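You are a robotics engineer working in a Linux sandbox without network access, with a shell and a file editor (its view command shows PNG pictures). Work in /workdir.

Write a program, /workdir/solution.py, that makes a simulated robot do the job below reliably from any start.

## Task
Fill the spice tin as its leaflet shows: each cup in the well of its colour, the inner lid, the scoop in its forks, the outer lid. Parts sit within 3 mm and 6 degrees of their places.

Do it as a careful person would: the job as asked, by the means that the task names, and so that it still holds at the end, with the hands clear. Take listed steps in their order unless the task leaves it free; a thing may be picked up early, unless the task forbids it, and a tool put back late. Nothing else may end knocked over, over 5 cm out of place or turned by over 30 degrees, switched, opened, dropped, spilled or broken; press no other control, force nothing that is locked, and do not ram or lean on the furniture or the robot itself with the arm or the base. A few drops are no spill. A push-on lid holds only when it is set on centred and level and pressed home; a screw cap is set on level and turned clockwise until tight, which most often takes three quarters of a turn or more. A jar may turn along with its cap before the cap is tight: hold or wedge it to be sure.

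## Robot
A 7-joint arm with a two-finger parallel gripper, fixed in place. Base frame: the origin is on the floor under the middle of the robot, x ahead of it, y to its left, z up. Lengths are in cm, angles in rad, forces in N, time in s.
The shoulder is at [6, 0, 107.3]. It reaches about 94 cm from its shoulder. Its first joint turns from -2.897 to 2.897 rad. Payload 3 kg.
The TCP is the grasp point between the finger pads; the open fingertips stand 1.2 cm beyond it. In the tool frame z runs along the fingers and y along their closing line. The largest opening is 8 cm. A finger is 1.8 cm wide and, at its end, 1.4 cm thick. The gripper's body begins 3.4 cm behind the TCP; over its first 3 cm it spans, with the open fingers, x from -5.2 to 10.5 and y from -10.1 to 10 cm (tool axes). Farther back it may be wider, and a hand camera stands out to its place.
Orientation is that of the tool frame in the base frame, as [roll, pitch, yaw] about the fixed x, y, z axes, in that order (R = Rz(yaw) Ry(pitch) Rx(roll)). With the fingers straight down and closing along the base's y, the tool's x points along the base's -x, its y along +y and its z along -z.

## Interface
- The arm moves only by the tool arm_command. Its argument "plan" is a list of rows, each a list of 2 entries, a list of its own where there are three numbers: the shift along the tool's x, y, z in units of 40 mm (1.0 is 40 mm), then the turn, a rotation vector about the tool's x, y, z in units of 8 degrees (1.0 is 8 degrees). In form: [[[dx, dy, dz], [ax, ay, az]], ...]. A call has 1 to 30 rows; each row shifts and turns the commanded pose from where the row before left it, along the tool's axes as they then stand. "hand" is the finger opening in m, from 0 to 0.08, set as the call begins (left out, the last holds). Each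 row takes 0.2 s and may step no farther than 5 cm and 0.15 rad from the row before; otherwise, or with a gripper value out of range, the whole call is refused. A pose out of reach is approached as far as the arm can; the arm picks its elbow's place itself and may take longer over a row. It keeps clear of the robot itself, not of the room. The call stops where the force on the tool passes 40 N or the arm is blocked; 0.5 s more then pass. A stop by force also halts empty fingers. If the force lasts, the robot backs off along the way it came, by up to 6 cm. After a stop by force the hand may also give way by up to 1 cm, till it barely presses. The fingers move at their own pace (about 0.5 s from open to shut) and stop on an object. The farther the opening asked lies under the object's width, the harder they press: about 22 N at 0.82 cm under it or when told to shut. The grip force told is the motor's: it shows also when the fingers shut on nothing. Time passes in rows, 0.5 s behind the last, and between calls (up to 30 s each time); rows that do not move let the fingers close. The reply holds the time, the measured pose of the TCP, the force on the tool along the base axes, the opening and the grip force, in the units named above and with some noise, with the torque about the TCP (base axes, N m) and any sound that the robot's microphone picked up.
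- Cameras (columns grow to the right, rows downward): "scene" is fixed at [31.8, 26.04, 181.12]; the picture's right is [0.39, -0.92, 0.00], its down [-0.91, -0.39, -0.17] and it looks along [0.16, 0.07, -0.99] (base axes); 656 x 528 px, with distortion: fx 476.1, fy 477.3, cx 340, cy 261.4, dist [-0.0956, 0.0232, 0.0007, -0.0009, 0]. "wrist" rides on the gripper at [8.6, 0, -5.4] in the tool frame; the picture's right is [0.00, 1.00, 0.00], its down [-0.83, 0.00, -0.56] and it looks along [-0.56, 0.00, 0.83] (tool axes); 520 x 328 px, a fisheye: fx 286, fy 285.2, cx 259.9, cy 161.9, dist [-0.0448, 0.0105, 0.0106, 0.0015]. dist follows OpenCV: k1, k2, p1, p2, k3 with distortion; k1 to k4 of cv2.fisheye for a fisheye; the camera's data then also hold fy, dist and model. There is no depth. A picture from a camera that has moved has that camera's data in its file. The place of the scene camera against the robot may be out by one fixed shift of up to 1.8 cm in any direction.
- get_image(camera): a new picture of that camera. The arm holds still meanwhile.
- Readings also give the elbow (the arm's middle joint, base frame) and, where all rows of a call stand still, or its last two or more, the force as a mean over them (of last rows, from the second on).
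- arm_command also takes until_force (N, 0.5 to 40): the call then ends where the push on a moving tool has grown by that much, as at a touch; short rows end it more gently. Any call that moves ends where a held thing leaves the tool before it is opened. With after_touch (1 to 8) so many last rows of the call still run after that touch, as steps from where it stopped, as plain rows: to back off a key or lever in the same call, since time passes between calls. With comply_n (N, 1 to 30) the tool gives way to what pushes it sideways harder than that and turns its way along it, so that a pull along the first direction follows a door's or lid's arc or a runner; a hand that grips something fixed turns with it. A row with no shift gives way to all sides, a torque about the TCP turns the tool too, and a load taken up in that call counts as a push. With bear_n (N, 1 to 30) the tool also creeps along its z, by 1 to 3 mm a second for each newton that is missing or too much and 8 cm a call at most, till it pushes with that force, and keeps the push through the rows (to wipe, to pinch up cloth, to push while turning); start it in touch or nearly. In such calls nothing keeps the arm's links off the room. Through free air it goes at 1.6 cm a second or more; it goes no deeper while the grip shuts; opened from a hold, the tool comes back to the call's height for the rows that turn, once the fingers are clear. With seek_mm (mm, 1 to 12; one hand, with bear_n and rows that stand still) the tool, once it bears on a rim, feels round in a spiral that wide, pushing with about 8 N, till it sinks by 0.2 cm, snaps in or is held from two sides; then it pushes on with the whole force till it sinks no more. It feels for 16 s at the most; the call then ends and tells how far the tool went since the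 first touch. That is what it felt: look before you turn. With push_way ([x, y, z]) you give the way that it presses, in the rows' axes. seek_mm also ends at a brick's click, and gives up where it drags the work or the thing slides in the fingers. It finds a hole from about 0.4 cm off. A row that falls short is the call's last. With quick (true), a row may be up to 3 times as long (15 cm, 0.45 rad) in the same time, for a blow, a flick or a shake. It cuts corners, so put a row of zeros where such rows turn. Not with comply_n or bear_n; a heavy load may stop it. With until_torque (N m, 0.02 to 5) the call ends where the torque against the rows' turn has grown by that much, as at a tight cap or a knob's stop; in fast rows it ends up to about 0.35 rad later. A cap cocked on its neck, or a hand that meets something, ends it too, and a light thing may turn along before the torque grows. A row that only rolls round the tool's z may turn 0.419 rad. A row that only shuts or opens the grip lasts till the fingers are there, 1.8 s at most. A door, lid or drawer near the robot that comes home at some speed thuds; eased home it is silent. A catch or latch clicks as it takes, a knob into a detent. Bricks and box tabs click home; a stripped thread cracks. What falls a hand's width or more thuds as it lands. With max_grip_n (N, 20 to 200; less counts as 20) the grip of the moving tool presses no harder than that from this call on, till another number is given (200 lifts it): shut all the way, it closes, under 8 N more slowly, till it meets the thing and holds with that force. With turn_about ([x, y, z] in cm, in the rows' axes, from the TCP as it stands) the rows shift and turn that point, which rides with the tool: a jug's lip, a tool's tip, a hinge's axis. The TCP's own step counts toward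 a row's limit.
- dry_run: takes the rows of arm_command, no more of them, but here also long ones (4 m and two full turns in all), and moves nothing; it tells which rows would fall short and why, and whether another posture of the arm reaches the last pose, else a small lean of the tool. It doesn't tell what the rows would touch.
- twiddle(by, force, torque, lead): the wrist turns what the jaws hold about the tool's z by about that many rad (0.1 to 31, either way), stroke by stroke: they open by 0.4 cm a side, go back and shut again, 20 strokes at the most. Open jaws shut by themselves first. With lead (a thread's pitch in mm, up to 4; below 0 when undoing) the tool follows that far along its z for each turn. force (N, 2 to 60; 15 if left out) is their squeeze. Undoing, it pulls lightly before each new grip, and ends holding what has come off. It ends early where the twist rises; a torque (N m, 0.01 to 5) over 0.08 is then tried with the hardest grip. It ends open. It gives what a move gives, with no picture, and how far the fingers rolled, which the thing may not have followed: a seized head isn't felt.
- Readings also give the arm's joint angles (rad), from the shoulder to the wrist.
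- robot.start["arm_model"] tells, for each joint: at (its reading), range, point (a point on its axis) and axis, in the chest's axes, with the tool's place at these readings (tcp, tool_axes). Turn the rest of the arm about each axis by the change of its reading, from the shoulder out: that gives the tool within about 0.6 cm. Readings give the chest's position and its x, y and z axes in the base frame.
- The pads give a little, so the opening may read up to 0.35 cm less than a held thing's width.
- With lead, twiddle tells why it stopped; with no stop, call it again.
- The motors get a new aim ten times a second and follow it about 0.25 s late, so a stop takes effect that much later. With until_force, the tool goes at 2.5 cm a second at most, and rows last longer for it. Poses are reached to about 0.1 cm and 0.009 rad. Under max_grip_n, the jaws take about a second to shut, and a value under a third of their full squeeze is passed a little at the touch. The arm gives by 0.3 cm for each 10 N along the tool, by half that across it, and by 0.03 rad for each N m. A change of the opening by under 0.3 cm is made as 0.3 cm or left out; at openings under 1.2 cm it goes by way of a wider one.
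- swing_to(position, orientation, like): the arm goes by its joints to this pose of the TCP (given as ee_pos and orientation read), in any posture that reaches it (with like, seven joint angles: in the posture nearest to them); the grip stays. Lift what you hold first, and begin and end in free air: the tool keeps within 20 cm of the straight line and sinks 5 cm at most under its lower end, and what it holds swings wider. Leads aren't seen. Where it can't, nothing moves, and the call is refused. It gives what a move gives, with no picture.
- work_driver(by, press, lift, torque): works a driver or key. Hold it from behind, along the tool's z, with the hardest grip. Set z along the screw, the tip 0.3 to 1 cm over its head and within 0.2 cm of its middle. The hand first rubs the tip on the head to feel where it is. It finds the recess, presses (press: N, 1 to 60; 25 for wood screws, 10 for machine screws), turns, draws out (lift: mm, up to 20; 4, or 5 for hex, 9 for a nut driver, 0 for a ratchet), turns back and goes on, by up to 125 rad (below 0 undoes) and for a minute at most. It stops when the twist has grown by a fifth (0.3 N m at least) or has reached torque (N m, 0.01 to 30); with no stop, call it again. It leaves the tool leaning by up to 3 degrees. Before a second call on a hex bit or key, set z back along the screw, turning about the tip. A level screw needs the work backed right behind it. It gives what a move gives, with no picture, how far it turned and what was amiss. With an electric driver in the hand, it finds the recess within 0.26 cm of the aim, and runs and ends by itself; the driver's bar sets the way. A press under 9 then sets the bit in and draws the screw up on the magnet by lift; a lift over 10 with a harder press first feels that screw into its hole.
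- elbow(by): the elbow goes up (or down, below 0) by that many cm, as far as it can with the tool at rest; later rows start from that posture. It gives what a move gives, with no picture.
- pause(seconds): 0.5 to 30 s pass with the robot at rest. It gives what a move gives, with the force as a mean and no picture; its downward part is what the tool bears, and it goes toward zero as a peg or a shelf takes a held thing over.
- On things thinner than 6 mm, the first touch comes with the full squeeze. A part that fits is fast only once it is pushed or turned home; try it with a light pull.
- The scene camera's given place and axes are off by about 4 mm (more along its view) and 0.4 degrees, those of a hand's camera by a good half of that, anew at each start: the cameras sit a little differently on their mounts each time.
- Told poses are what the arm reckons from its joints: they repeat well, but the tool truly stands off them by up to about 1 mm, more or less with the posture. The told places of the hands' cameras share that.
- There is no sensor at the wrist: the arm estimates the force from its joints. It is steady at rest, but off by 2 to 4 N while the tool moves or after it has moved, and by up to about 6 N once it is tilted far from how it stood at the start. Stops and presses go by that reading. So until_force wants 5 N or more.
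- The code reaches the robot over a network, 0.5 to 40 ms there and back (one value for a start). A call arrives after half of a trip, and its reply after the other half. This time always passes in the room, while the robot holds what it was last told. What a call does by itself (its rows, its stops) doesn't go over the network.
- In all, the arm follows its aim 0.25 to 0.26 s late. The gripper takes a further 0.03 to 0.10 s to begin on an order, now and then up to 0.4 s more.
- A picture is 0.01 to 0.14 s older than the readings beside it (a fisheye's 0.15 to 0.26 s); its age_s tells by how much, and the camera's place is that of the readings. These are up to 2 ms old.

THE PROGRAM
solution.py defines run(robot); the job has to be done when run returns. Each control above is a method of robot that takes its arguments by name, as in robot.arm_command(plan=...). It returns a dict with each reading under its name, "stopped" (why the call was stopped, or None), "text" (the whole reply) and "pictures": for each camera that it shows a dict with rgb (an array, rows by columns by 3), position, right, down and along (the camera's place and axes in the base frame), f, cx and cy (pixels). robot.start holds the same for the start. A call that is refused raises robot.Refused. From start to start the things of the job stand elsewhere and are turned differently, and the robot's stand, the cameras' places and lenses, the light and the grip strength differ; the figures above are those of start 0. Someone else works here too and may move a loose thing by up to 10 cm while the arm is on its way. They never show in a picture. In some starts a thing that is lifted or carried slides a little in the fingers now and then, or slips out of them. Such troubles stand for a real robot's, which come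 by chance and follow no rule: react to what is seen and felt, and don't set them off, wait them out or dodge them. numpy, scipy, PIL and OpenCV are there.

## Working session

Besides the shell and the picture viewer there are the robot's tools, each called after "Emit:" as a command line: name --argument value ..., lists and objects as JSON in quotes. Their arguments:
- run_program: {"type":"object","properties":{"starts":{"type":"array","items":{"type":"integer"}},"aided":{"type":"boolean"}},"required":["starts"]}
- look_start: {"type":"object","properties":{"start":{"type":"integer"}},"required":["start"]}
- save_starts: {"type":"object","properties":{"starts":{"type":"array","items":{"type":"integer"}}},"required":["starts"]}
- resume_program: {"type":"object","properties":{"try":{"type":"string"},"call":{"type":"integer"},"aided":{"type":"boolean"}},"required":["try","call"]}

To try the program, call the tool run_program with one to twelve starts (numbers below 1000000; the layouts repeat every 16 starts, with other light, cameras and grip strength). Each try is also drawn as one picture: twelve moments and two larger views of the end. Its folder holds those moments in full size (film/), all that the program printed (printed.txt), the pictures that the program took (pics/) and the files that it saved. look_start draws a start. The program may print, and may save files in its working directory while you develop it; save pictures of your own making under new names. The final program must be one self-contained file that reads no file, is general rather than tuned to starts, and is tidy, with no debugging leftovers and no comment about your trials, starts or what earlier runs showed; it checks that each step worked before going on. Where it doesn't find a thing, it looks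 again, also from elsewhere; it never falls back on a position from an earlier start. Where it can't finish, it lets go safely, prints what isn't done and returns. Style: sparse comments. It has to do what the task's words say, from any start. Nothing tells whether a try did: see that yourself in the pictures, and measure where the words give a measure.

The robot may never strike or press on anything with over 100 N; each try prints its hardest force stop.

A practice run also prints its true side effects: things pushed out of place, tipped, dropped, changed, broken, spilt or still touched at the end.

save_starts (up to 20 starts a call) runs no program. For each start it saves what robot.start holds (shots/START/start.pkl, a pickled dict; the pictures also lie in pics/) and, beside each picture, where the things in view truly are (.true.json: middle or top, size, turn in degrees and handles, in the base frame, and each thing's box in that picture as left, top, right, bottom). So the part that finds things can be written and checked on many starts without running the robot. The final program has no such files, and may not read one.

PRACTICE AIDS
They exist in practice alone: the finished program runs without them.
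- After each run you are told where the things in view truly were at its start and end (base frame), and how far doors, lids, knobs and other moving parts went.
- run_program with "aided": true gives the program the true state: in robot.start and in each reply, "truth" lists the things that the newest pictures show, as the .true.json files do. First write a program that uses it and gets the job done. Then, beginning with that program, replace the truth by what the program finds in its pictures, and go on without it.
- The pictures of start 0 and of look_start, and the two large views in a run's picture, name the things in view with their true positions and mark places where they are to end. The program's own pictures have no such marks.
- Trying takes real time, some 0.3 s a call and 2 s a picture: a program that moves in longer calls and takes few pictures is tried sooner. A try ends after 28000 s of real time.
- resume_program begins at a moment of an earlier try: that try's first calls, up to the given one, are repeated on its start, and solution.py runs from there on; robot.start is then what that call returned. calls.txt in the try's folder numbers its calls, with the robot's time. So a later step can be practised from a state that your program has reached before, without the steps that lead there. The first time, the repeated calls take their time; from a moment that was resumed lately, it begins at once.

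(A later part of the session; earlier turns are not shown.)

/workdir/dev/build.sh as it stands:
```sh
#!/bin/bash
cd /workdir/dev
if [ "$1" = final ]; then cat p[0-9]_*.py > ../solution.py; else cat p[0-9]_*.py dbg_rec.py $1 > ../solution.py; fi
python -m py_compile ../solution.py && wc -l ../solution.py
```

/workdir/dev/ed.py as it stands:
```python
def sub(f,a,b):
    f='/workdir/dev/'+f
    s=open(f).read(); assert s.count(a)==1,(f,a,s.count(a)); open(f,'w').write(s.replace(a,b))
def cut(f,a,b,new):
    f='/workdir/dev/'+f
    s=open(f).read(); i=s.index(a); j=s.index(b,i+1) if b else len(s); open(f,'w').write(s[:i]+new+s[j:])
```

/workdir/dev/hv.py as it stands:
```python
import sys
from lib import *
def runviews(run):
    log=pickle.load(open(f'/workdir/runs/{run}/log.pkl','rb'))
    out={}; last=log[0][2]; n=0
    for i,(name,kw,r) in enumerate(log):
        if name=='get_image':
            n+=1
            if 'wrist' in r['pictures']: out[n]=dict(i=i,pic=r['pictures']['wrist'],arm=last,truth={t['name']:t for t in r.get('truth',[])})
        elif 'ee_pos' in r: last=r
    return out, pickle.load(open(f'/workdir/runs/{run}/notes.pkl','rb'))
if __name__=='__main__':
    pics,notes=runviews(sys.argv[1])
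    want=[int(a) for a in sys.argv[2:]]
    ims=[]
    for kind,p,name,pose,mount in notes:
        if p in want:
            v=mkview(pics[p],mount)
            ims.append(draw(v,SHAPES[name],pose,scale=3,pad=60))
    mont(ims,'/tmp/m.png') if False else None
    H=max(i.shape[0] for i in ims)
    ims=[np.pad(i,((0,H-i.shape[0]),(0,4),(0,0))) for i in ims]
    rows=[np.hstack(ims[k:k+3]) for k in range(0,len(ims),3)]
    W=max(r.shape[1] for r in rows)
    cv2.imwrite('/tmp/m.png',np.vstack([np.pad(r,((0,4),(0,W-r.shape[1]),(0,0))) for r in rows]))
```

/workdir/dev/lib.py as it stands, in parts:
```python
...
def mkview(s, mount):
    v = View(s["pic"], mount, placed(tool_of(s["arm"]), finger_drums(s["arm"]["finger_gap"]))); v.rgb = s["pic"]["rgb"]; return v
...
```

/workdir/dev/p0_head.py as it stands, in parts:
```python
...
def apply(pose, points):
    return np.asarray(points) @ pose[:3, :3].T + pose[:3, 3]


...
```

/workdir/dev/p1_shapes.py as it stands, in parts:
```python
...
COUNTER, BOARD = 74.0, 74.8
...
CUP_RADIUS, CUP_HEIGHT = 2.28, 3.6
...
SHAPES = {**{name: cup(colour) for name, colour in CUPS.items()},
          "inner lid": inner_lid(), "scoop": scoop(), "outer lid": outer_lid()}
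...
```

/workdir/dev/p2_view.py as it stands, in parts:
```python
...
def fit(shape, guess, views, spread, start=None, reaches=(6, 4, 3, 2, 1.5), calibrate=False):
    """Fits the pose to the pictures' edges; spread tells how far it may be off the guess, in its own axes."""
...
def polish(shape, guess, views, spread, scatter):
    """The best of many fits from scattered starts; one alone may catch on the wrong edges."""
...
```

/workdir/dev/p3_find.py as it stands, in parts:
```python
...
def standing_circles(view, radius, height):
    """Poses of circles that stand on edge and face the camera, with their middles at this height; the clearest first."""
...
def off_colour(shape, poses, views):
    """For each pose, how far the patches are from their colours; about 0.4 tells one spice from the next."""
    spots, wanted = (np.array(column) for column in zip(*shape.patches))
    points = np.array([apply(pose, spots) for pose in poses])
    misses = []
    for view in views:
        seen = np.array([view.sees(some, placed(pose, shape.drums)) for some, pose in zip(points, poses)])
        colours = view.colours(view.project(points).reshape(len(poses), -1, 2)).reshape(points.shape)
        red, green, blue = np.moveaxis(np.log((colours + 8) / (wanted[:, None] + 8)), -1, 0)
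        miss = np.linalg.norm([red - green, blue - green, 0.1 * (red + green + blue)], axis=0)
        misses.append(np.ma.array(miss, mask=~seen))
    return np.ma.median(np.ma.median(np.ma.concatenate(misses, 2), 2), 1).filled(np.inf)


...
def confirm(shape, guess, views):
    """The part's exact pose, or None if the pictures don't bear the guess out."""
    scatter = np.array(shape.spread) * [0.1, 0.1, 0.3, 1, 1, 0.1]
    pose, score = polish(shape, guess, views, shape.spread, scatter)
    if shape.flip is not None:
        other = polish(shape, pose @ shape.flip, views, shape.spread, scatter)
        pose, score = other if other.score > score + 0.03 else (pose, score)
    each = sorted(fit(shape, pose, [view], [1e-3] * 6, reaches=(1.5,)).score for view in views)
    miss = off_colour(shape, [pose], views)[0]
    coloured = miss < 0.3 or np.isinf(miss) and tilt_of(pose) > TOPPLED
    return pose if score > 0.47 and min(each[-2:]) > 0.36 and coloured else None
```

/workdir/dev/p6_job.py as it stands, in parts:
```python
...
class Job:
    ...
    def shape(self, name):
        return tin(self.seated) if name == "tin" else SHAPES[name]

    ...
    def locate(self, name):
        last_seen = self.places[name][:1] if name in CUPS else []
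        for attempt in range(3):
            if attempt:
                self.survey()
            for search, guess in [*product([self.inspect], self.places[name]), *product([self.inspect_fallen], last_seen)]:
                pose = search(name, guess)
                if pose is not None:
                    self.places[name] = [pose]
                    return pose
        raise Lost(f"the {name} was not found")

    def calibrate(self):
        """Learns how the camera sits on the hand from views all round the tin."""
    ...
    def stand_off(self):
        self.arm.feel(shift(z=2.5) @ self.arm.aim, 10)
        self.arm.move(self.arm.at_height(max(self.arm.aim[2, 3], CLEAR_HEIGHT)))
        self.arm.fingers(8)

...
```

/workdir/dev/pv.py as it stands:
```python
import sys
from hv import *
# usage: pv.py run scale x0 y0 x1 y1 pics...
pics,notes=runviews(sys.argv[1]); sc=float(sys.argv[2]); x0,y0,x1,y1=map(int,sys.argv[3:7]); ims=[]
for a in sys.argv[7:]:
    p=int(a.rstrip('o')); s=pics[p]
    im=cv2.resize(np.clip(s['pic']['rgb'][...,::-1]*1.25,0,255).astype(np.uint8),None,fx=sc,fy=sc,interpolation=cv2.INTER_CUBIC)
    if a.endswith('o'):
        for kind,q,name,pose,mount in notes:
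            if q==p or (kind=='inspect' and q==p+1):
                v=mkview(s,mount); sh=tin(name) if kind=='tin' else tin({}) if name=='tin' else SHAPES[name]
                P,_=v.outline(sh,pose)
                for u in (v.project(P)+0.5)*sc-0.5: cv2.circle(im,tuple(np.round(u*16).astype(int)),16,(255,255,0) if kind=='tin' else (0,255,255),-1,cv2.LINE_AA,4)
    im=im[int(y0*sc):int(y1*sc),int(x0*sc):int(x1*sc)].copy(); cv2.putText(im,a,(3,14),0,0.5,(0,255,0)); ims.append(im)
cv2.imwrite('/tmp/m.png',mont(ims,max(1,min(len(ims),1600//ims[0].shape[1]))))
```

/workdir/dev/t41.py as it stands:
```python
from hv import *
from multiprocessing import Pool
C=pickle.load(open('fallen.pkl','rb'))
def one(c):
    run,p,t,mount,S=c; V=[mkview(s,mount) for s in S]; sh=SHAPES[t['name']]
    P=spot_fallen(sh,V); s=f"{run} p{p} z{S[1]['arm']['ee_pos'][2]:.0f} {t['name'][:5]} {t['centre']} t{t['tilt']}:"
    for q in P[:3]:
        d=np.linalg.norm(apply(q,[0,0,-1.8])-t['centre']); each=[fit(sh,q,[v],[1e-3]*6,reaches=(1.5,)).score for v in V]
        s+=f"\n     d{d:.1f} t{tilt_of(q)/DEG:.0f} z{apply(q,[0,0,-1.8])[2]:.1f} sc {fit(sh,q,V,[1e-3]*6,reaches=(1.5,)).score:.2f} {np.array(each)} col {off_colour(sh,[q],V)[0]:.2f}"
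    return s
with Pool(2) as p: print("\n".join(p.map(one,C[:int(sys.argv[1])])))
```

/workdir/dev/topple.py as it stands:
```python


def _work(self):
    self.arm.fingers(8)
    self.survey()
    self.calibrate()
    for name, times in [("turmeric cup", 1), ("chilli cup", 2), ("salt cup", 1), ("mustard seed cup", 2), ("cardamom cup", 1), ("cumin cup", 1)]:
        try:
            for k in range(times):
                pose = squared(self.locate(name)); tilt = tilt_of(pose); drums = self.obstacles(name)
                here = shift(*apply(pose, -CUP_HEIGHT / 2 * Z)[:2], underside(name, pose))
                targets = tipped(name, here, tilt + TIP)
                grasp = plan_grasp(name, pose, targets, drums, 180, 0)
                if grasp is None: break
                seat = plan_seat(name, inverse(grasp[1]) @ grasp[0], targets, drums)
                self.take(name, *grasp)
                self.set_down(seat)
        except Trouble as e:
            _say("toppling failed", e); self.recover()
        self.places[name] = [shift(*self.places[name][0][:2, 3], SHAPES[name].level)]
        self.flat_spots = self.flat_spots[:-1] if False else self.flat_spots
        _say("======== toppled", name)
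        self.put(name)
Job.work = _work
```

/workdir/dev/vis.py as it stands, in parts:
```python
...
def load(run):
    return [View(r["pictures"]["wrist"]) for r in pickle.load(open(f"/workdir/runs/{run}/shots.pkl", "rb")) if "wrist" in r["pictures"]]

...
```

```bash
cd /workdir/dev && cat > t42.py <<'E'
from hv import *
C=pickle.load(open('fallen.pkl','rb'))
for c in (C[0],C[2]):
    run,p,t,mount,S=c; V=[mkview(s,mount) for s in S]; sh=SHAPES[t['name']]; print(p,t)
    for k,view in enumerate(V):
      for surface in (COUNTER,BOARD):
        for i,e in enumerate(standing_circles(view,2.1,surface+CUP_RADIUS)):
            if np.linalg.norm(e[:3,3]-t['centre'])<3.5:
                s=f"view{k} {surface} rank{i} {e[:3,3]} ax {e[:3,2]}"
                for g in (e,e@sh.flip):
                    q,sc=fit(sh,g,V,sh.spread); s+=f" | {sc:.2f} d{np.linalg.norm(apply(q,[0,0,-1.8])-t['centre']):.1f} col {off_colour(sh,[q],V)[0]:.2f}"
                print(s)
E
python t42.py
```

```text
79 {'name': 'chilli cup', 'centre': [8.6, 49.5, 76.3], 'size': [4.6, 4.6, 3.6], 'yaw': 149.0, 'tilt': 90, 'foot_top_z': [73.6, 79.0]}
view0 74.0 rank3 [ 9.33 50.26 76.28] ax [-1.  0.  0.] | 0.15 d2.5 col 0.94 | 0.16 d2.6 col 0.91
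view0 74.0 rank20 [ 8.84 46.86 76.28] ax [-0.87 -0.5   0.  ] | 0.21 d2.4 col 0.80 | 0.21 d2.6 col 0.78
view0 74.8 rank5 [ 7.72 51.11 77.08] ax [-0.97  0.26  0.  ] | 0.17 d1.5 col 1.10 | 0.17 d1.7 col 0.81
view0 74.8 rank25 [ 8.19 46.88 77.08] ax [-0.87 -0.5   0.  ] | 0.20 d1.9 col 0.83 | 0.17 d2.0 col 0.79
view1 74.0 rank1 [ 7.49 48.06 76.28] ax [-0.5  -0.87  0.  ] | 0.42 d0.2 col 0.91 | 0.57 d0.1 col 0.78
view1 74.0 rank6 [ 8.45 52.42 76.28] ax [ 0.71 -0.71  0.  ] | 0.18 d4.7 col 0.94 | 0.18 d4.3 col 0.84
view1 74.0 rank43 [ 9.91 48.55 76.28] ax [ 0.71 -0.71  0.  ] | 0.22 d0.8 col 0.84 | 0.24 d0.8 col 0.88
view1 74.8 rank4 [ 7.52 47.46 77.08] ax [-0.5  -0.87  0.  ] | 0.42 d0.2 col 0.91 | 0.57 d0.1 col 0.78
view1 74.8 rank6 [ 8.45 51.67 77.08] ax [ 0.71 -0.71  0.  ] | 0.15 d3.9 col 0.95 | 0.16 d3.7 col 1.01
view1 74.8 rank26 [ 9.86 47.92 77.08] ax [ 0.71 -0.71  0.  ] | 0.23 d0.6 col 0.83 | 0.19 d0.4 col 1.02
view2 74.0 rank0 [ 6.77 49.92 76.28] ax [ 0.87 -0.5   0.  ] | 0.19 d3.9 col 1.01 | 0.24 d3.9 col 0.82
view2 74.0 rank3 [10.66 48.46 76.28] ax [ 0.71 -0.71  0.  ] | 0.22 d0.8 col 0.85 | 0.22 d0.9 col 1.13
view2 74.8 rank1 [ 8.02 49.73 77.08] ax [ 0.97 -0.26  0.  ] | 0.18 d3.0 col 1.07 | 0.19 d3.2 col 0.80
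view2 74.8 rank4 [11.31 48.32 77.08] ax [ 0.71 -0.71  0.  ] | 0.23 d1.3 col 0.83 | 0.19 d1.7 col 1.03
101 {'name': 'chilli cup', 'centre': [8.6, 49.5, 76.3], 'size': [4.6, 4.6, 3.6], 'yaw': 149.0, 'tilt': 90, 'foot_top_z': [73.6, 79.0]}
view0 74.0 rank0 [ 8.49 50.56 76.28] ax [-0.87  0.5   0.  ] | 0.20 d1.3 col 1.11 | 0.19 d1.3 col 0.81
view0 74.0 rank6 [ 8.18 47.5  76.28] ax [-0.71 -0.71  0.  ] | 0.19 d1.1 col 0.87 | 0.22 d1.0 col 0.85
view0 74.0 rank26 [ 6.96 50.56 76.28] ax [-0.87  0.5   0.  ] | 0.23 d0.2 col 0.92 | 0.20 d0.1 col 0.83
view0 74.0 rank44 [ 7.26 46.27 76.28] ax [-0.87 -0.5   0.  ] | 0.15 d2.3 col 0.75 | 0.13 d2.3 col 0.80
view0 74.8 rank0 [ 9.01 50.16 77.08] ax [-1.  0.  0.] | 0.16 d2.6 col 0.90 | 0.16 d2.5 col 0.83
view0 74.8 rank16 [ 7.27 47.84 77.08] ax [-0.71 -0.71  0.  ] | 0.27 d0.4 col 0.89 | 0.31 d0.2 col 0.89
view0 74.8 rank39 [ 9.01 46.38 77.08] ax [-0.87 -0.5   0.  ] | 0.14 d3.0 col 0.78 | 0.17 d3.1 col 0.78
view1 74.0 rank1 [ 7.69 48.02 76.28] ax [-0.5  -0.87  0.  ] | 0.40 d0.1 col 0.89 | 0.60 d0.1 col 0.78
view1 74.0 rank6 [ 8.61 51.4  76.28] ax [ 0.26 -0.97  0.  ] | 0.13 d3.6 col 0.96 | 0.14 d3.6 col inf
view1 74.0 rank31 [ 7.38 50.48 76.28] ax [ 0.71 -0.71  0.  ] | 0.18 d3.2 col 1.00 | 0.18 d3.2 col 0.80
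view1 74.0 rank45 [11.37 49.56 76.28] ax [-0.87 -0.5   0.  ] | 0.13 d4.5 col 1.00 | 0.12 d4.5 col 1.02
view1 74.8 rank1 [ 7.73 47.77 77.08] ax [-0.5  -0.87  0.  ] | 0.40 d0.1 col 0.89 | 0.60 d0.1 col 0.78
view1 74.8 rank7 [ 8.9  50.39 77.08] ax [-0. -1.  0.] | 0.13 d2.9 col 0.97 | 0.13 d2.6 col inf
view1 74.8 rank11 [ 8.61 51.55 77.08] ax [ 0.71 -0.71  0.  ] | 0.12 d3.7 col 0.98 | 0.21 d3.7 col inf
view1 74.8 rank32 [ 7.15 51.26 77.08] ax [ 0.26 -0.97  0.  ] | 0.14 d4.0 col 0.87 | 0.16 d4.2 col inf
view2 74.0 rank1 [ 7.13 49.85 76.28] ax [ 0.97 -0.26  0.  ] | 0.16 d3.2 col 0.99 | 0.14 d3.3 col 0.81
view2 74.0 rank3 [10.51 48.93 76.28] ax [ 0.87 -0.5   0.  ] | 0.22 d0.4 col 0.85 | 0.23 d0.4 col 0.94
view2 74.0 rank18 [ 5.6  50.77 76.28] ax [1. 0. 0.] | 0.14 d4.9 col 0.88 | 0.13 d5.0 col 0.77
view2 74.0 rank49 [ 8.98 52.31 76.28] ax [0.87 0.5  0.  ] | 0.18 d2.4 col 0.83 | 0.16 d2.1 col 0.81
view2 74.8 rank2 [ 8.22 49.69 77.08] ax [ 0.97 -0.26  0.  ] | 0.17 d2.5 col 1.03 | 0.16 d2.4 col 0.79
view2 74.8 rank4 [11.14 48.82 77.08] ax [ 0.87 -0.5   0.  ] | 0.18 d1.2 col 0.88 | 0.18 d1.3 col 1.10
view2 74.8 rank30 [ 6.48 50.57 77.08] ax [1. 0. 0.] | 0.13 d4.3 col 0.88 | 0.12 d4.4 col 0.77
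view2 74.8 rank45 [10.55 51.15 77.08] ax [0.87 0.5  0.  ] | 0.17 d1.2 col 0.83 | 0.14 d1.2 col 1.00
```

```bash
cd /workdir/dev && python - <<'E'
from ed import *
sub('p3_find.py','mask=~seen))','mask=~seen | (seen.mean(2, keepdims=True) < 0.45)))')
E
time OMP_NUM_THREADS=1 OPENBLAS_NUM_THREADS=1 python t41.py 30 | grep -A1 -E "^0" | grep -v "^--" | paste - - | cut -c1-170
```

```text
020_start5 p79 z97 chill [8.6, 49.5, 76.3] t90:	     d0.1 t89 z76.3 sc 0.57 [0.58 0.62 0.53] col inf
020_start5 p95 z97 chill [8.6, 49.5, 76.3] t90:	     d0.1 t89 z76.3 sc 0.57 [0.63 0.64 0.47] col inf
020_start5 p101 z88 chill [8.6, 49.5, 76.3] t90:	     d0.1 t90 z76.3 sc 0.60 [0.62 0.66 0.54] col inf
020_start5 p114 z97 chill [8.6, 49.5, 76.3] t90:	     d0.1 t90 z76.3 sc 0.58 [0.61 0.63 0.53] col inf
020_start5 p117 z88 chill [8.6, 49.5, 76.3] t90:	     d25.6 t179 z76.7 sc 0.54 [0.56 0.59 0.49] col inf
019_start0 p19 z97 turme [55.0, 7.2, 77.1] t91:	     d0.1 t91 z77.1 sc 0.52 [0.46 0.63 0.49] col 0.16
019_start0 p22 z88 turme [55.0, 7.2, 77.1] t91:	     d0.1 t91 z77.1 sc 0.52 [0.45 0.72 0.41] col 0.13
019_start0 p49 z97 chill [41.5, 41.3, 77.1] t90:	     d0.1 t90 z77.1 sc 0.61 [0.65 0.61 0.56] col 0.10
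019_start5 p19 z97 turme [55.8, 20.1, 77.1] t91:	     d0.1 t90 z77.1 sc 0.58 [0.62 0.59 0.5 ] col 0.23
019_start5 p22 z88 turme [55.8, 20.1, 77.1] t91:	     d0.0 t91 z77.1 sc 0.55 [0.58 0.61 0.45] col 0.17
019_start5 p31 z97 turme [56.0, 20.1, 77.1] t90:	     d0.1 t90 z77.1 sc 0.57 [0.62 0.6  0.47] col 0.21
019_start5 p127 z97 turme [56.1, 18.9, 77.1] t91:	     d0.1 t91 z77.1 sc 0.58 [0.6  0.6  0.53] col 0.22
019_start5 p130 z88 turme [56.1, 18.9, 77.1] t91:	     d0.1 t91 z77.1 sc 0.59 [0.63 0.68 0.44] col 0.18
020_start0 p19 z97 turme [53.4, 4.9, 76.3] t90:	     d0.1 t91 z76.4 sc 0.50 [0.5  0.57 0.44] col 0.16
020_start0 p22 z88 turme [53.4, 4.9, 76.3] t90:	     d0.1 t90 z76.3 sc 0.64 [0.55 0.74 0.63] col 0.13
020_start5 p19 z97 turme [55.6, 20.2, 77.1] t90:	     d0.1 t90 z77.1 sc 0.57 [0.62 0.59 0.51] col 0.20
020_start5 p22 z88 turme [55.6, 20.2, 77.1] t90:	     d0.1 t90 z77.1 sc 0.60 [0.66 0.64 0.5 ] col 0.15
020_start5 p44 z97 chill [10.7, 51.5, 77.1] t91:	     d0.0 t92 z77.1 sc 0.53 [0.59 0.57 0.42] col 0.20
020_start5 p47 z88 chill [10.7, 51.5, 77.1] t91:	     d0.0 t92 z77.1 sc 0.56 [0.57 0.6  0.5 ] col 0.20
020_start5 p56 z97 chill [9.1, 50.4, 76.3] t166:	     d0.1 t165 z76.4 sc 0.62 [0.63 0.67 0.57] col inf
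020_start5 p59 z88 chill [9.1, 50.4, 76.3] t166:	     d0.0 t166 z76.3 sc 0.61 [0.63 0.64 0.57] col inf
020_start5 p70 z88 chill [9.3, 49.7, 76.3] t168:	     d0.1 t167 z76.3 sc 0.63 [0.63 0.65 0.62] col inf
020_start5 p82 z88 chill [8.6, 49.5, 76.3] t90:	     d44.3 t179 z76.2 sc 0.44 [0.4  0.4  0.61] col inf
020_start5 p98 z88 chill [8.6, 49.5, 76.3] t90:	     d0.1 t90 z76.3 sc 0.60 [0.56 0.   0.67] col 0.23
real	0m59.808s
user	1m53.745s
sys	0m2.418s
```

```bash
cd /workdir/dev && python - <<'E'
from ed import *
cut('p3_find.py','    pose, score = polish(shape, guess, views, shape.spread, scatter)\n    if shape.flip','    each = ','''    fits = [polish(shape, guess, views, shape.spread, scatter)]
    if shape.flip is not None:
        fits.append(polish(shape, fits[0].pose @ shape.flip, views, shape.spread, scatter))
    pose, score = max(fits, key=lambda found: found.score + 0.015 * found.pose[2, 2])
''')
sub('p6_job.py','''                pose = search(name, guess)
                if pose is not None:
''','''                try:
                    pose = search(name, guess)
                except Trouble:
                    self.stand_off()
                    continue
                if pose is not None:
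''')
E
./build.sh topple.py
```

```text
1230 ../solution.py
```

Emit:
run_program --starts '[12,14,21]' --aided true

```text
start 12: the program ran to its end; ended at 1337 s after 590 calls; force stops 0; side effects: none; picture: runs/021_start12/film.png
truly, at the start (base frame, cm): round spice tin middle [67.9, 42.4, 76.4], turned -163.0 degrees; turmeric cup middle [66.4, 17.0, 76.6], turned -48.0 degrees; chilli cup middle [32.0, 59.4, 76.6], turned 30.0 degrees; cardamom cup middle [78.8, -1.6, 76.6], turned -82.0 degrees; salt cup middle [38.0, 35.4, 76.2], turned -136.0 degrees; cumin cup middle [71.9, 12.6, 76.6], turned -4.0 degrees; mustard seed cup middle [33.7, 48.6, 76.6], turned -10.0 degrees; rose petal cup middle [82.7, 9.6, 76.6], turned -67.0 degrees; inner lid middle [48.9, 67.0, 76.0], turned -44.0 degrees; wooden spice scoop middle [39.4, 54.6, 75.9], turned -45.0 degrees; outer lid middle [88.0, 23.3, 77.7], turned -45.0 degrees; red tiffin tin middle [12.5, 69.4, 76.3], turned -45.0 degrees; tiffin lid middle [23.5, 65.6, 75.4], turned 135.0 degrees
truly, at the end (base frame, cm): round spice tin middle [67.9, 42.5, 76.4], turned -163.0 degrees; turmeric cup middle [68.0, 42.5, 76.2], turned -24.0 degrees; chilli cup middle [62.3, 40.8, 76.2], turned -35.0 degrees; cardamom cup middle [78.8, -1.6, 76.6], turned -82.0 degrees; salt cup middle [72.2, 38.5, 76.2], turned -91.0 degrees; cumin cup middle [71.9, 12.6, 76.6], turned -4.0 degrees; mustard seed cup middle [34.4, 50.1, 77.1], turned -30.0 degrees; rose petal cup middle [82.7, 9.6, 76.6], turned -67.0 degrees; inner lid middle [48.9, 67.0, 76.0], turned -44.0 degrees; wooden spice scoop middle [39.5, 54.6, 75.9], turned -45.0 degrees; outer lid middle [88.0, 23.3, 77.7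], turned -45.0 degrees; spice board middle [42.1, 57.7, 74.7], turned -45.0 degrees; tiffin lid middle [23.5, 65.6, 75.4], turned 135.0 degrees; blue napkin middle [32.7, 81.5, 76.6], its own corners [[31.5, 82.6, 74.0], [40.2, 86.4, 74.5], [32.0, 88.6, 74.1], [24.9, 80.9, 74.7]], 14% lying open; red tiffin tin middle [12.5, 69.4, 76.3], turned -45.0 degrees
Stopped: the mustard seed cup was not found. Not done: cardamom cup, cumin cup, mustard seed cup, rose petal cup, inner lid, scoop, outer lid.
cpu 235.3 pics 207 calls 591

start 14: the program ran to its end; ended at 437 s after 172 calls; force stops 0; side effects: none; picture: runs/021_start14/film.png
truly, at the start (base frame, cm): round spice tin middle [52.1, 41.8, 76.4], turned -137.0 degrees; turmeric cup middle [52.3, 19.1, 76.6], turned 14.0 degrees; chilli cup middle [22.9, 49.9, 76.6], turned -44.0 degrees; cardamom cup middle [63.9, 4.1, 76.3], turned -168.0 degrees; salt cup middle [16.5, 58.3, 76.6], turned 146.0 degrees; cumin cup middle [62.1, 23.8, 76.6], turned -118.0 degrees; mustard seed cup middle [25.5, 41.5, 76.6], turned 103.0 degrees; rose petal cup middle [58.7, 11.8, 76.6], turned -40.0 degrees; inner lid middle [36.8, 64.3, 76.0], turned -44.0 degrees; wooden spice scoop middle [29.0, 55.9, 75.9], turned -44.0 degrees; outer lid middle [76.5, 28.0, 77.7], turned -47.0 degrees
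truly, at the end (base frame, cm): round spice tin middle [52.1, 41.8, 76.4], turned -137.0 degrees; turmeric cup middle [16.8, 5.4, 6.4], turned -17.0 degrees; chilli cup middle [22.9, 49.9, 76.6], turned -44.0 degrees; cardamom cup middle [63.9, 4.0, 76.3], turned -168.0 degrees; salt cup middle [16.5, 58.3, 76.6], turned 146.0 degrees; cumin cup middle [62.3, 23.9, 76.6], turned -118.0 degrees; mustard seed cup middle [25.5, 41.5, 76.6], turned 103.0 degrees; rose petal cup middle [58.7, 11.8, 76.6], turned -40.0 degrees; inner lid middle [36.8, 64.3, 76.0], turned -44.0 degrees; wooden spice scoop middle [29.0, 55.9, 75.9], turned -44.0 degrees; outer lid middle [76.5, 28.0, 77.7], turned -47.0 degrees; spice board middle [31.6, 58.9, 74.7], turned -44.0 degrees; tiffin lid middle [12.9, 69.2, 75.4], turned 135.0 degrees; spice board middle [71.1, 22.9, 74.4], turned -47.0 degrees
Stopped: the turmeric cup was not found. Not done: turmeric cup, chilli cup, cardamom cup, salt cup, cumin cup, mustard seed cup, rose petal cup, inner lid, scoop, outer lid.
cpu 108.6 pics 68 calls 173

start 21: the program ran to its end; ended at 737 s after 312 calls; force stops 0; side effects: dabba chilli on the floor; picture: runs/021_start21/film.png
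truly, at the start (base frame, cm): round spice tin middle [52.4, 43.7, 76.4], turned 37.0 degrees; turmeric cup middle [57.0, 19.8, 76.6], turned -45.0 degrees; chilli cup middle [11.8, 52.4, 76.6], turned 97.0 degrees; cardamom cup middle [72.4, 8.2, 76.6], turned -138.0 degrees; salt cup middle [34.0, 47.4, 76.6], turned 176.0 degrees; cumin cup middle [57.6, 10.7, 76.6], turned 93.0 degrees; mustard seed cup middle [18.8, 43.1, 76.6], turned 51.0 degrees; rose petal cup middle [47.9, 14.3, 76.3], turned 4.0 degrees; inner lid middle [32.4, 70.4, 76.0], turned -137.0 degrees; wooden spice scoop middle [25.3, 54.6, 75.9], turned -45.0 degrees; outer lid middle [73.5, 25.4, 77.7], turned -45.0 degrees; spice board middle [27.9, 57.6, 74.7], turned -45.0 degrees; tiffin lid middle [9.3, 65.6, 75.4], turned 135.0 degrees; red tiffin tin middle [-1.6, 69.4, 76.3], turned -45.0 degrees
truly, at the end (base frame, cm): round spice tin middle [52.4, 43.8, 76.4], turned 37.0 degrees; turmeric cup middle [52.5, 43.8, 76.2], turned -23.0 degrees; cardamom cup middle [72.4, 8.2, 76.6], turned -138.0 degrees; salt cup middle [34.0, 47.4, 76.6], turned 176.0 degrees; cumin cup middle [57.6, 10.7, 76.6], turned 93.0 degrees; mustard seed cup middle [18.8, 43.1, 76.6], turned 51.0 degrees; rose petal cup middle [47.9, 14.3, 76.3], turned 4.0 degrees; inner lid middle [32.4, 70.4, 76.0], turned -137.0 degrees; wooden spice scoop middle [25.3, 54.6, 75.9], turned -45.0 degrees; outer lid middle [73.6, 25.5, 77.7], turned -45.0 degrees; spice board middle [27.9, 57.6, 74.7], turned -45.0 degrees; spice tin leaflet middle [69.6, 65.6, 87.3], turned -48.0 degrees; spice board middle [68.3, 20.2, 74.4], turned -45.0 degrees; tiffin lid middle [9.3, 65.6, 75.4], turned 135.0 degrees
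Another try at the chilli cup: a move fell short.
Stopped: the chilli cup was not found. Not done: chilli cup, cardamom cup, salt cup, cumin cup, mustard seed cup, rose petal cup, inner lid, scoop, outer lid.
cpu 154.2 pics 116 calls 313
```

```bash
cd /workdir && for r in 12 14 21; do echo "== $r"; grep -v -E "hand tool|  tin true|survey|mount|swing|no grasp" runs/021_start$r/debug.txt | cut -c1-150 | head -62; done
```

```text
== 12
[26 p12] inspect turmeric cup true [66.4, 17.0, 76.6] err [ 0.03  0.07 -0.05] tilt 1.0/0 score 0.65/0.51
[26 p12]   grasp turmeric cup [-0.28 -0.   -0.87] lean 28 twist -4 stretch 47.7
[40 p15]   lower height 0.21 twist 29 stretch 68.2 off [0.02 0.01] F [-0.8, -0.6, 1.1]
[44 p15] ======== toppled turmeric cup
[50 p18] inspect turmeric cup NONE score 0.48/0.49
[69 p27] fallen turmeric cup NONE score 0.38/0.43
[90 p37] inspect turmeric cup NONE score 0.38/0.43
[105 p43] fallen turmeric cup true [67.3, 17.9, 77.1] err [-0.01  0.02 -0.01] tilt 90.0/90 score 0.59/0.35
[105 p43]   grasp turmeric cup [-0.52  0.   -0.3 ] lean 30 twist 29 stretch 67.0
[119 p46]   lower height -0.25 twist -1 stretch 47.9 off [0.05 0.04] F [-1.8, -0.4, 0.1]
[127 p48] inspect turmeric cup true [66.7, 17.9, 76.6] err [-0.03 -0.01 -0.09] tilt 0.8/0 score 0.67/0.51
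[127 p48]   grasp turmeric cup [ 0.   0.  -0.8] lean 0 twist -7 stretch 55.2
[145 p52]   lower height 0.02 twist -3 stretch 67.1 off [0.03 0.03] F [-1.1, -0.5, 1.6]
[153 p54] inspect turmeric cup true [68.0, 42.5, 76.2] err [-0.07  0.04 -0.02] tilt 2.5/0 score 0.56/0.51
[153 p54]   in place True [ 0.    0.03 -0.02] [  1.94   2.99 163.38]
[157 p56] inspect chilli cup true [32.0, 59.4, 76.6] err [-0.05 -0.02  0.03] tilt 2.2/0 score 0.55/0.45
[157 p56]   grasp chilli cup [ 0.42  0.   -0.97] lean 44 twist 63 stretch 65.8
[171 p59]   lower height 0.01 twist -37 stretch 52.1 off [0.03 0.02] F [-2.4, -0.4, 1.4]
[181 p62] inspect chilli cup NONE score 0.81/0.74
[194 p68] fallen chilli cup true [30.9, 58.0, 77.1] err [ 0.04  0.05 -0.03] tilt 90.9/90 score 0.58/0.45
[194 p68]   grasp chilli cup [ 0.83 -0.   -2.34] lean 34 twist -33 stretch 66.4
[210 p71]   lower height -0.05 twist -37 stretch 48.9 off [0.1  0.02] F [-1.3, -1.3, 1.3]
[214 p71] ======== toppled chilli cup
[220 p74] inspect chilli cup NONE score 0.51/0.55
[235 p80] fallen chilli cup true [31.9, 58.7, 76.6] err [-0.02  0.04  0.02] tilt 179.5/180 score 0.62/0.46
[235 p80]   grasp chilli cup [-0.42  0.   -2.43] lean 44 twist 54 stretch 67.1
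[250 p83]   lower height 0.11 twist -36 stretch 50.9 off [0.01 0.02] F [-3.4, -1.2, 0.3]
[260 p86] inspect chilli cup NONE score 0.63/0.65
[266 p89] fallen chilli cup NONE score 0.63/0.65
[286 p99] inspect chilli cup NONE score 0.63/0.65
[299 p105] fallen chilli cup true [31.3, 58.4, 77.1] err [ 0.02  0.02 -0.  ] tilt 90.1/90 score 0.54/0.40
[299 p105]   grasp chilli cup [-0.83 -0.   -1.06] lean 34 twist -36 stretch 66.7
[313 p108]   lower height -0.22 twist -52 stretch 50.8 off [0.03 0.03] F [-1.1, -2.2, 0.9]
[321 p110] inspect chilli cup true [30.6, 58.1, 76.6] err [0.   0.02 0.02] tilt 1.6/0 score 0.56/0.47
[321 p110]   grasp chilli cup [ 0.   0.  -0.4] lean 0 twist -15 stretch 55.0
[337 p114]   lower height -0.01 twist -19 stretch 61.5 off [ 0.04 -0.05] F [-1.9, -0.8, 0.3]
[345 p116] inspect chilli cup true [62.3, 40.8, 76.2] err [-0.03  0.02  0.02] tilt 1.6/0 score 0.65/0.52
[345 p116]   in place True [0.05 0.04 0.02] [ -0.59   2.18 163.38]
[349 p118] inspect salt cup true [38.0, 35.4, 76.2] err [-0.01 -0.01  0.05] tilt 14.1/14 score 0.72/0.60
[349 p118]   grasp salt cup [ 0.83 -0.   -1.06] lean 43 twist 19 stretch 55.3
[364 p121]   lower height -0.12 twist -3 stretch 33.5 off [ 0.03 -0.  ] F [-0.9, -1.1, -0.2]
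[368 p121] ======== toppled salt cup
[388 p130] inspect salt cup NONE score 0.30/0.34
[402 p136] fallen salt cup true [37.5, 35.1, 76.3] err [ 0.05  0.03 -0.01] tilt 90.2/90 score 0.62/0.42
[402 p136]   grasp salt cup [ 0.57  0.   -1.21] lean 18 twist -3 stretch 34.6
[416 p139]   lower height -0.23 twist -18 stretch 56.5 off [-0.   -0.03] F [-0.7, -1.6, 1.5]
[424 p141] inspect salt cup true [38.0, 35.3, 76.2] err [-0.06 -0.    0.01] tilt 13.5/13 score 0.75/0.60
[424 p141]   grasp salt cup [ 0.08 -0.   -0.41] lean 6 twist 7 stretch 37.9
[440 p145]   lower height -0.04 twist 107 stretch 67.7 off [0.03 0.04] F [-2.6, -0.1, 1.8]
[448 p147] inspect salt cup true [72.2, 38.5, 76.2] err [-0.04  0.05  0.03] tilt 1.1/0 score 0.56/0.50
[448 p147]   in place True [0.03 0.09 0.03] [-0.26  1.08 43.32]
[452 p149] inspect mustard seed cup true [33.7, 48.7, 76.6] err [-0.01 -0.04 -0.03] tilt 1.3/0 score 0.56/0.51
[452 p149]   grasp mustard seed cup [-0.28  0.   -0.87] lean 28 twist -1 stretch 41.3
[466 p152]   lower height 0.11 twist -1 stretch 62.9 off [-0.01  0.05] F [-1.7, -2.1, 2.2]
[480 p157] inspect mustard seed cup NONE score 0.39/0.64
[495 p163] fallen mustard seed cup NONE score 0.39/0.64
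[527 p179] inspect mustard seed cup NONE score 0.27/0.33
[540 p185] fallen mustard seed cup NONE score 0.27/0.33
[572 p201] inspect mustard seed cup NONE score 0.34/0.33
[587 p207] fallen mustard seed cup NONE score 0.34/0.33
== 14
[26 p12] inspect turmeric cup true [52.3, 19.1, 76.6] err [-0.05 -0.04 -0.1 ] tilt 0.7/0 score 0.69/0.55
[26 p12]   grasp turmeric cup [ 0.42  0.   -0.97] lean 44 twist 13 stretch 58.8
[40 p15]   lower height 0.06 twist -7 stretch 36.4 off [-0.01  0.  ] F [-1.1, 1.1, 0.3]
[44 p15] ======== toppled turmeric cup
[50 p18] inspect turmeric cup NONE score 0.72/0.87
[64 p24] fallen turmeric cup true [47.1, 16.7, 75.8] err [-0.04 -0.04 -0.04] tilt 179.5/180 score 0.64/0.49
[64 p24]   grasp turmeric cup [-0.39 -0.   -2.46] lean 40 twist -18 stretch 51.5
[78 p27]   lower height 0.15 twist -8 stretch 31.1 off [0.02 0.04] F [-0.6, 1.1, 0.4]
[79 p27] SOUND ['heard: thud, thud']
[90 p30] inspect turmeric cup NONE score 0.70/0.72
[102 p36] fallen turmeric cup NONE score 0.70/0.72
[123 p46] inspect turmeric cup NONE score 0.70/0.72
[135 p52] fallen turmeric cup NONE score 0.70/0.72
[155 p62] inspect turmeric cup NONE score 0.70/0.72
[169 p68] fallen turmeric cup NONE score 0.70/0.72
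== 21
[26 p12] inspect turmeric cup true [57.0, 19.8, 76.6] err [ 0.05 -0.01 -0.02] tilt 0.8/0 score 0.61/0.55
[26 p12]   grasp turmeric cup [ 0.42  0.   -0.97] lean 44 twist 3 stretch 63.8
[32 p13] TROUBLE in take the way down to the turmeric cup is blocked
[32 p13] toppling failed the way down to the turmeric cup is blocked
[35 p13] ======== toppled turmeric cup
[39 p15] inspect turmeric cup true [57.0, 19.8, 76.6] err [ 0.09 -0.   -0.03] tilt 1.0/0 score 0.62/0.53
[39 p15]   grasp turmeric cup [ 0.   0.  -0.8] lean 0 twist -7 stretch 46.8
[55 p19]   lower height -0.04 twist -7 stretch 56.0 off [ 0.08 -0.04] F [-0.3, -0.5, 0.9]
[63 p21] inspect turmeric cup true [52.5, 43.8, 76.2] err [ 0.03 -0.11  0.03] tilt 3.5/0 score 0.53/0.49
[63 p21]   in place True [ 0.06 -0.    0.03] [ -3.44   1.02 -36.12]
[67 p23] inspect chilli cup true [11.8, 52.4, 76.6] err [ 0.05  0.04 -0.  ] tilt 1.4/0 score 0.69/0.54
[67 p23]   grasp chilli cup [ 0.42  0.   -0.97] lean 44 twist 8 stretch 61.7
[82 p26]   lower height 0.02 twist -39 stretch 40.2 off [-0.02  0.05] F [-1.1, 0.0, 2.1]
[92 p29] inspect chilli cup NONE score 0.80/0.86
[105 p35] fallen chilli cup true [11.0, 51.8, 77.1] err [ 0.12  0.07 -0.03] tilt 91.3/91 score 0.57/0.43
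[105 p35]   grasp chilli cup [ 0.42  0.   -1.83] lean 46 twist -32 stretch 59.4
[120 p38]   lower height -0.09 twist -40 stretch 40.4 off [0.08 0.06] F [0.0, -0.2, 1.9]
[124 p38] ======== toppled chilli cup
[130 p41] inspect chilli cup NONE score 0.65/0.72
[144 p47] fallen chilli cup true [9.6, 50.3, 76.3] err [0.01 0.06 0.06] tilt 164.2/165 score 0.61/0.50
[144 p47]   grasp chilli cup [-0.5  -0.   -2.94] lean 40 twist -39 stretch 55.1
[161 p50]   lower height 0.76 twist -42 stretch 37.5 off [ 0.01 -0.01] F [0.8, -0.8, -0.3]
[162 p50] SOUND ['heard: thud']
[171 p53] inspect chilli cup NONE score 0.80/0.70
[184 p59] fallen chilli cup NONE score 0.80/0.70
[205 p69] inspect chilli cup NONE score 0.80/0.70
[211 p72] fallen chilli cup NONE score 0.80/0.70
[235 p81] inspect chilli cup NONE score 0.80/0.70
[248 p87] fallen chilli cup NONE score 0.80/0.70
[268 p97] inspect chilli cup NONE score 0.80/0.70
[274 p100] fallen chilli cup NONE score 0.80/0.70
[294 p110] inspect chilli cup NONE score 0.80/0.70
[309 p116] fallen chilli cup NONE score 0.80/0.70
```

```bash
cd /workdir/dev && python - <<'E'
from hv import *
C=pickle.load(open('fallen.pkl','rb'))
pics,notes=runviews('021_start12'); mount=notes[0][4]
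def T(name,p): return [t for q in pics if q>=p for t in pics[q]['truth'].values() if t['name']==name][0]
N=[('021_start12',p,T(n,p),mount,[pics[q] for q in (p,p+1,p+2)]) for n,ps in [('turmeric cup',(19,22,25)),('chilli cup',(87,)),('mustard seed cup',(158,161,180,183))] for p in ps]
pickle.dump(N+C,open('fallen.pkl','wb'))
E
OMP_NUM_THREADS=1 OPENBLAS_NUM_THREADS=1 python t41.py 8; python pv.py 021_start12 1 0 0 520 328 19 20 21 87 88 89 158 159 160
```

```text
021_start12 p19 z97 turme [67.3, 17.9, 77.1] t90:
     d0.1 t90 z77.0 sc 0.57 [0.49 0.66 0.57] col inf
     d7.0 t178 z76.6 sc 0.55 [0.57 0.55 0.54] col inf
     d31.2 t97 z76.9 sc 0.36 [0.   0.22 0.41] col inf
021_start12 p22 z88 turme [67.3, 17.9, 77.1] t90:
     d7.0 t177 z76.6 sc 0.46 [0.47 0.4  0.5 ] col inf
     d17.6 t174 z76.7 sc 0.45 [0.39 0.42 0.52] col inf
     d31.7 t106 z76.7 sc 0.41 [0.   0.   0.41] col inf
021_start12 p25 z88 turme [67.3, 17.9, 77.1] t90:
     d34.2 t171 z76.4 sc 0.46 [0.47 0.43 0.47] col inf
021_start12 p87 z97 chill [31.3, 58.4, 77.1] t90:
     d10.0 t178 z76.6 sc 0.56 [0.57 0.54 0.58] col inf
021_start12 p158 z97 musta [34.4, 50.1, 77.1] t90:
     d0.0 t88 z77.1 sc 0.47 [0.42 0.5  0.49] col inf
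     d33.3 t99 z77.7 sc 0.27 [0.18 0.36 0.  ] col 0.08
     d26.0 t26 z75.9 sc 0.31 [0.   0.15 0.47] col 0.15
021_start12 p161 z88 musta [34.4, 50.1, 77.1] t90:
021_start12 p180 z97 musta [34.4, 50.1, 77.1] t90:
     d0.0 t89 z77.1 sc 0.48 [0.44 0.53 0.46] col inf
021_start12 p183 z88 musta [34.4, 50.1, 77.1] t90:
```

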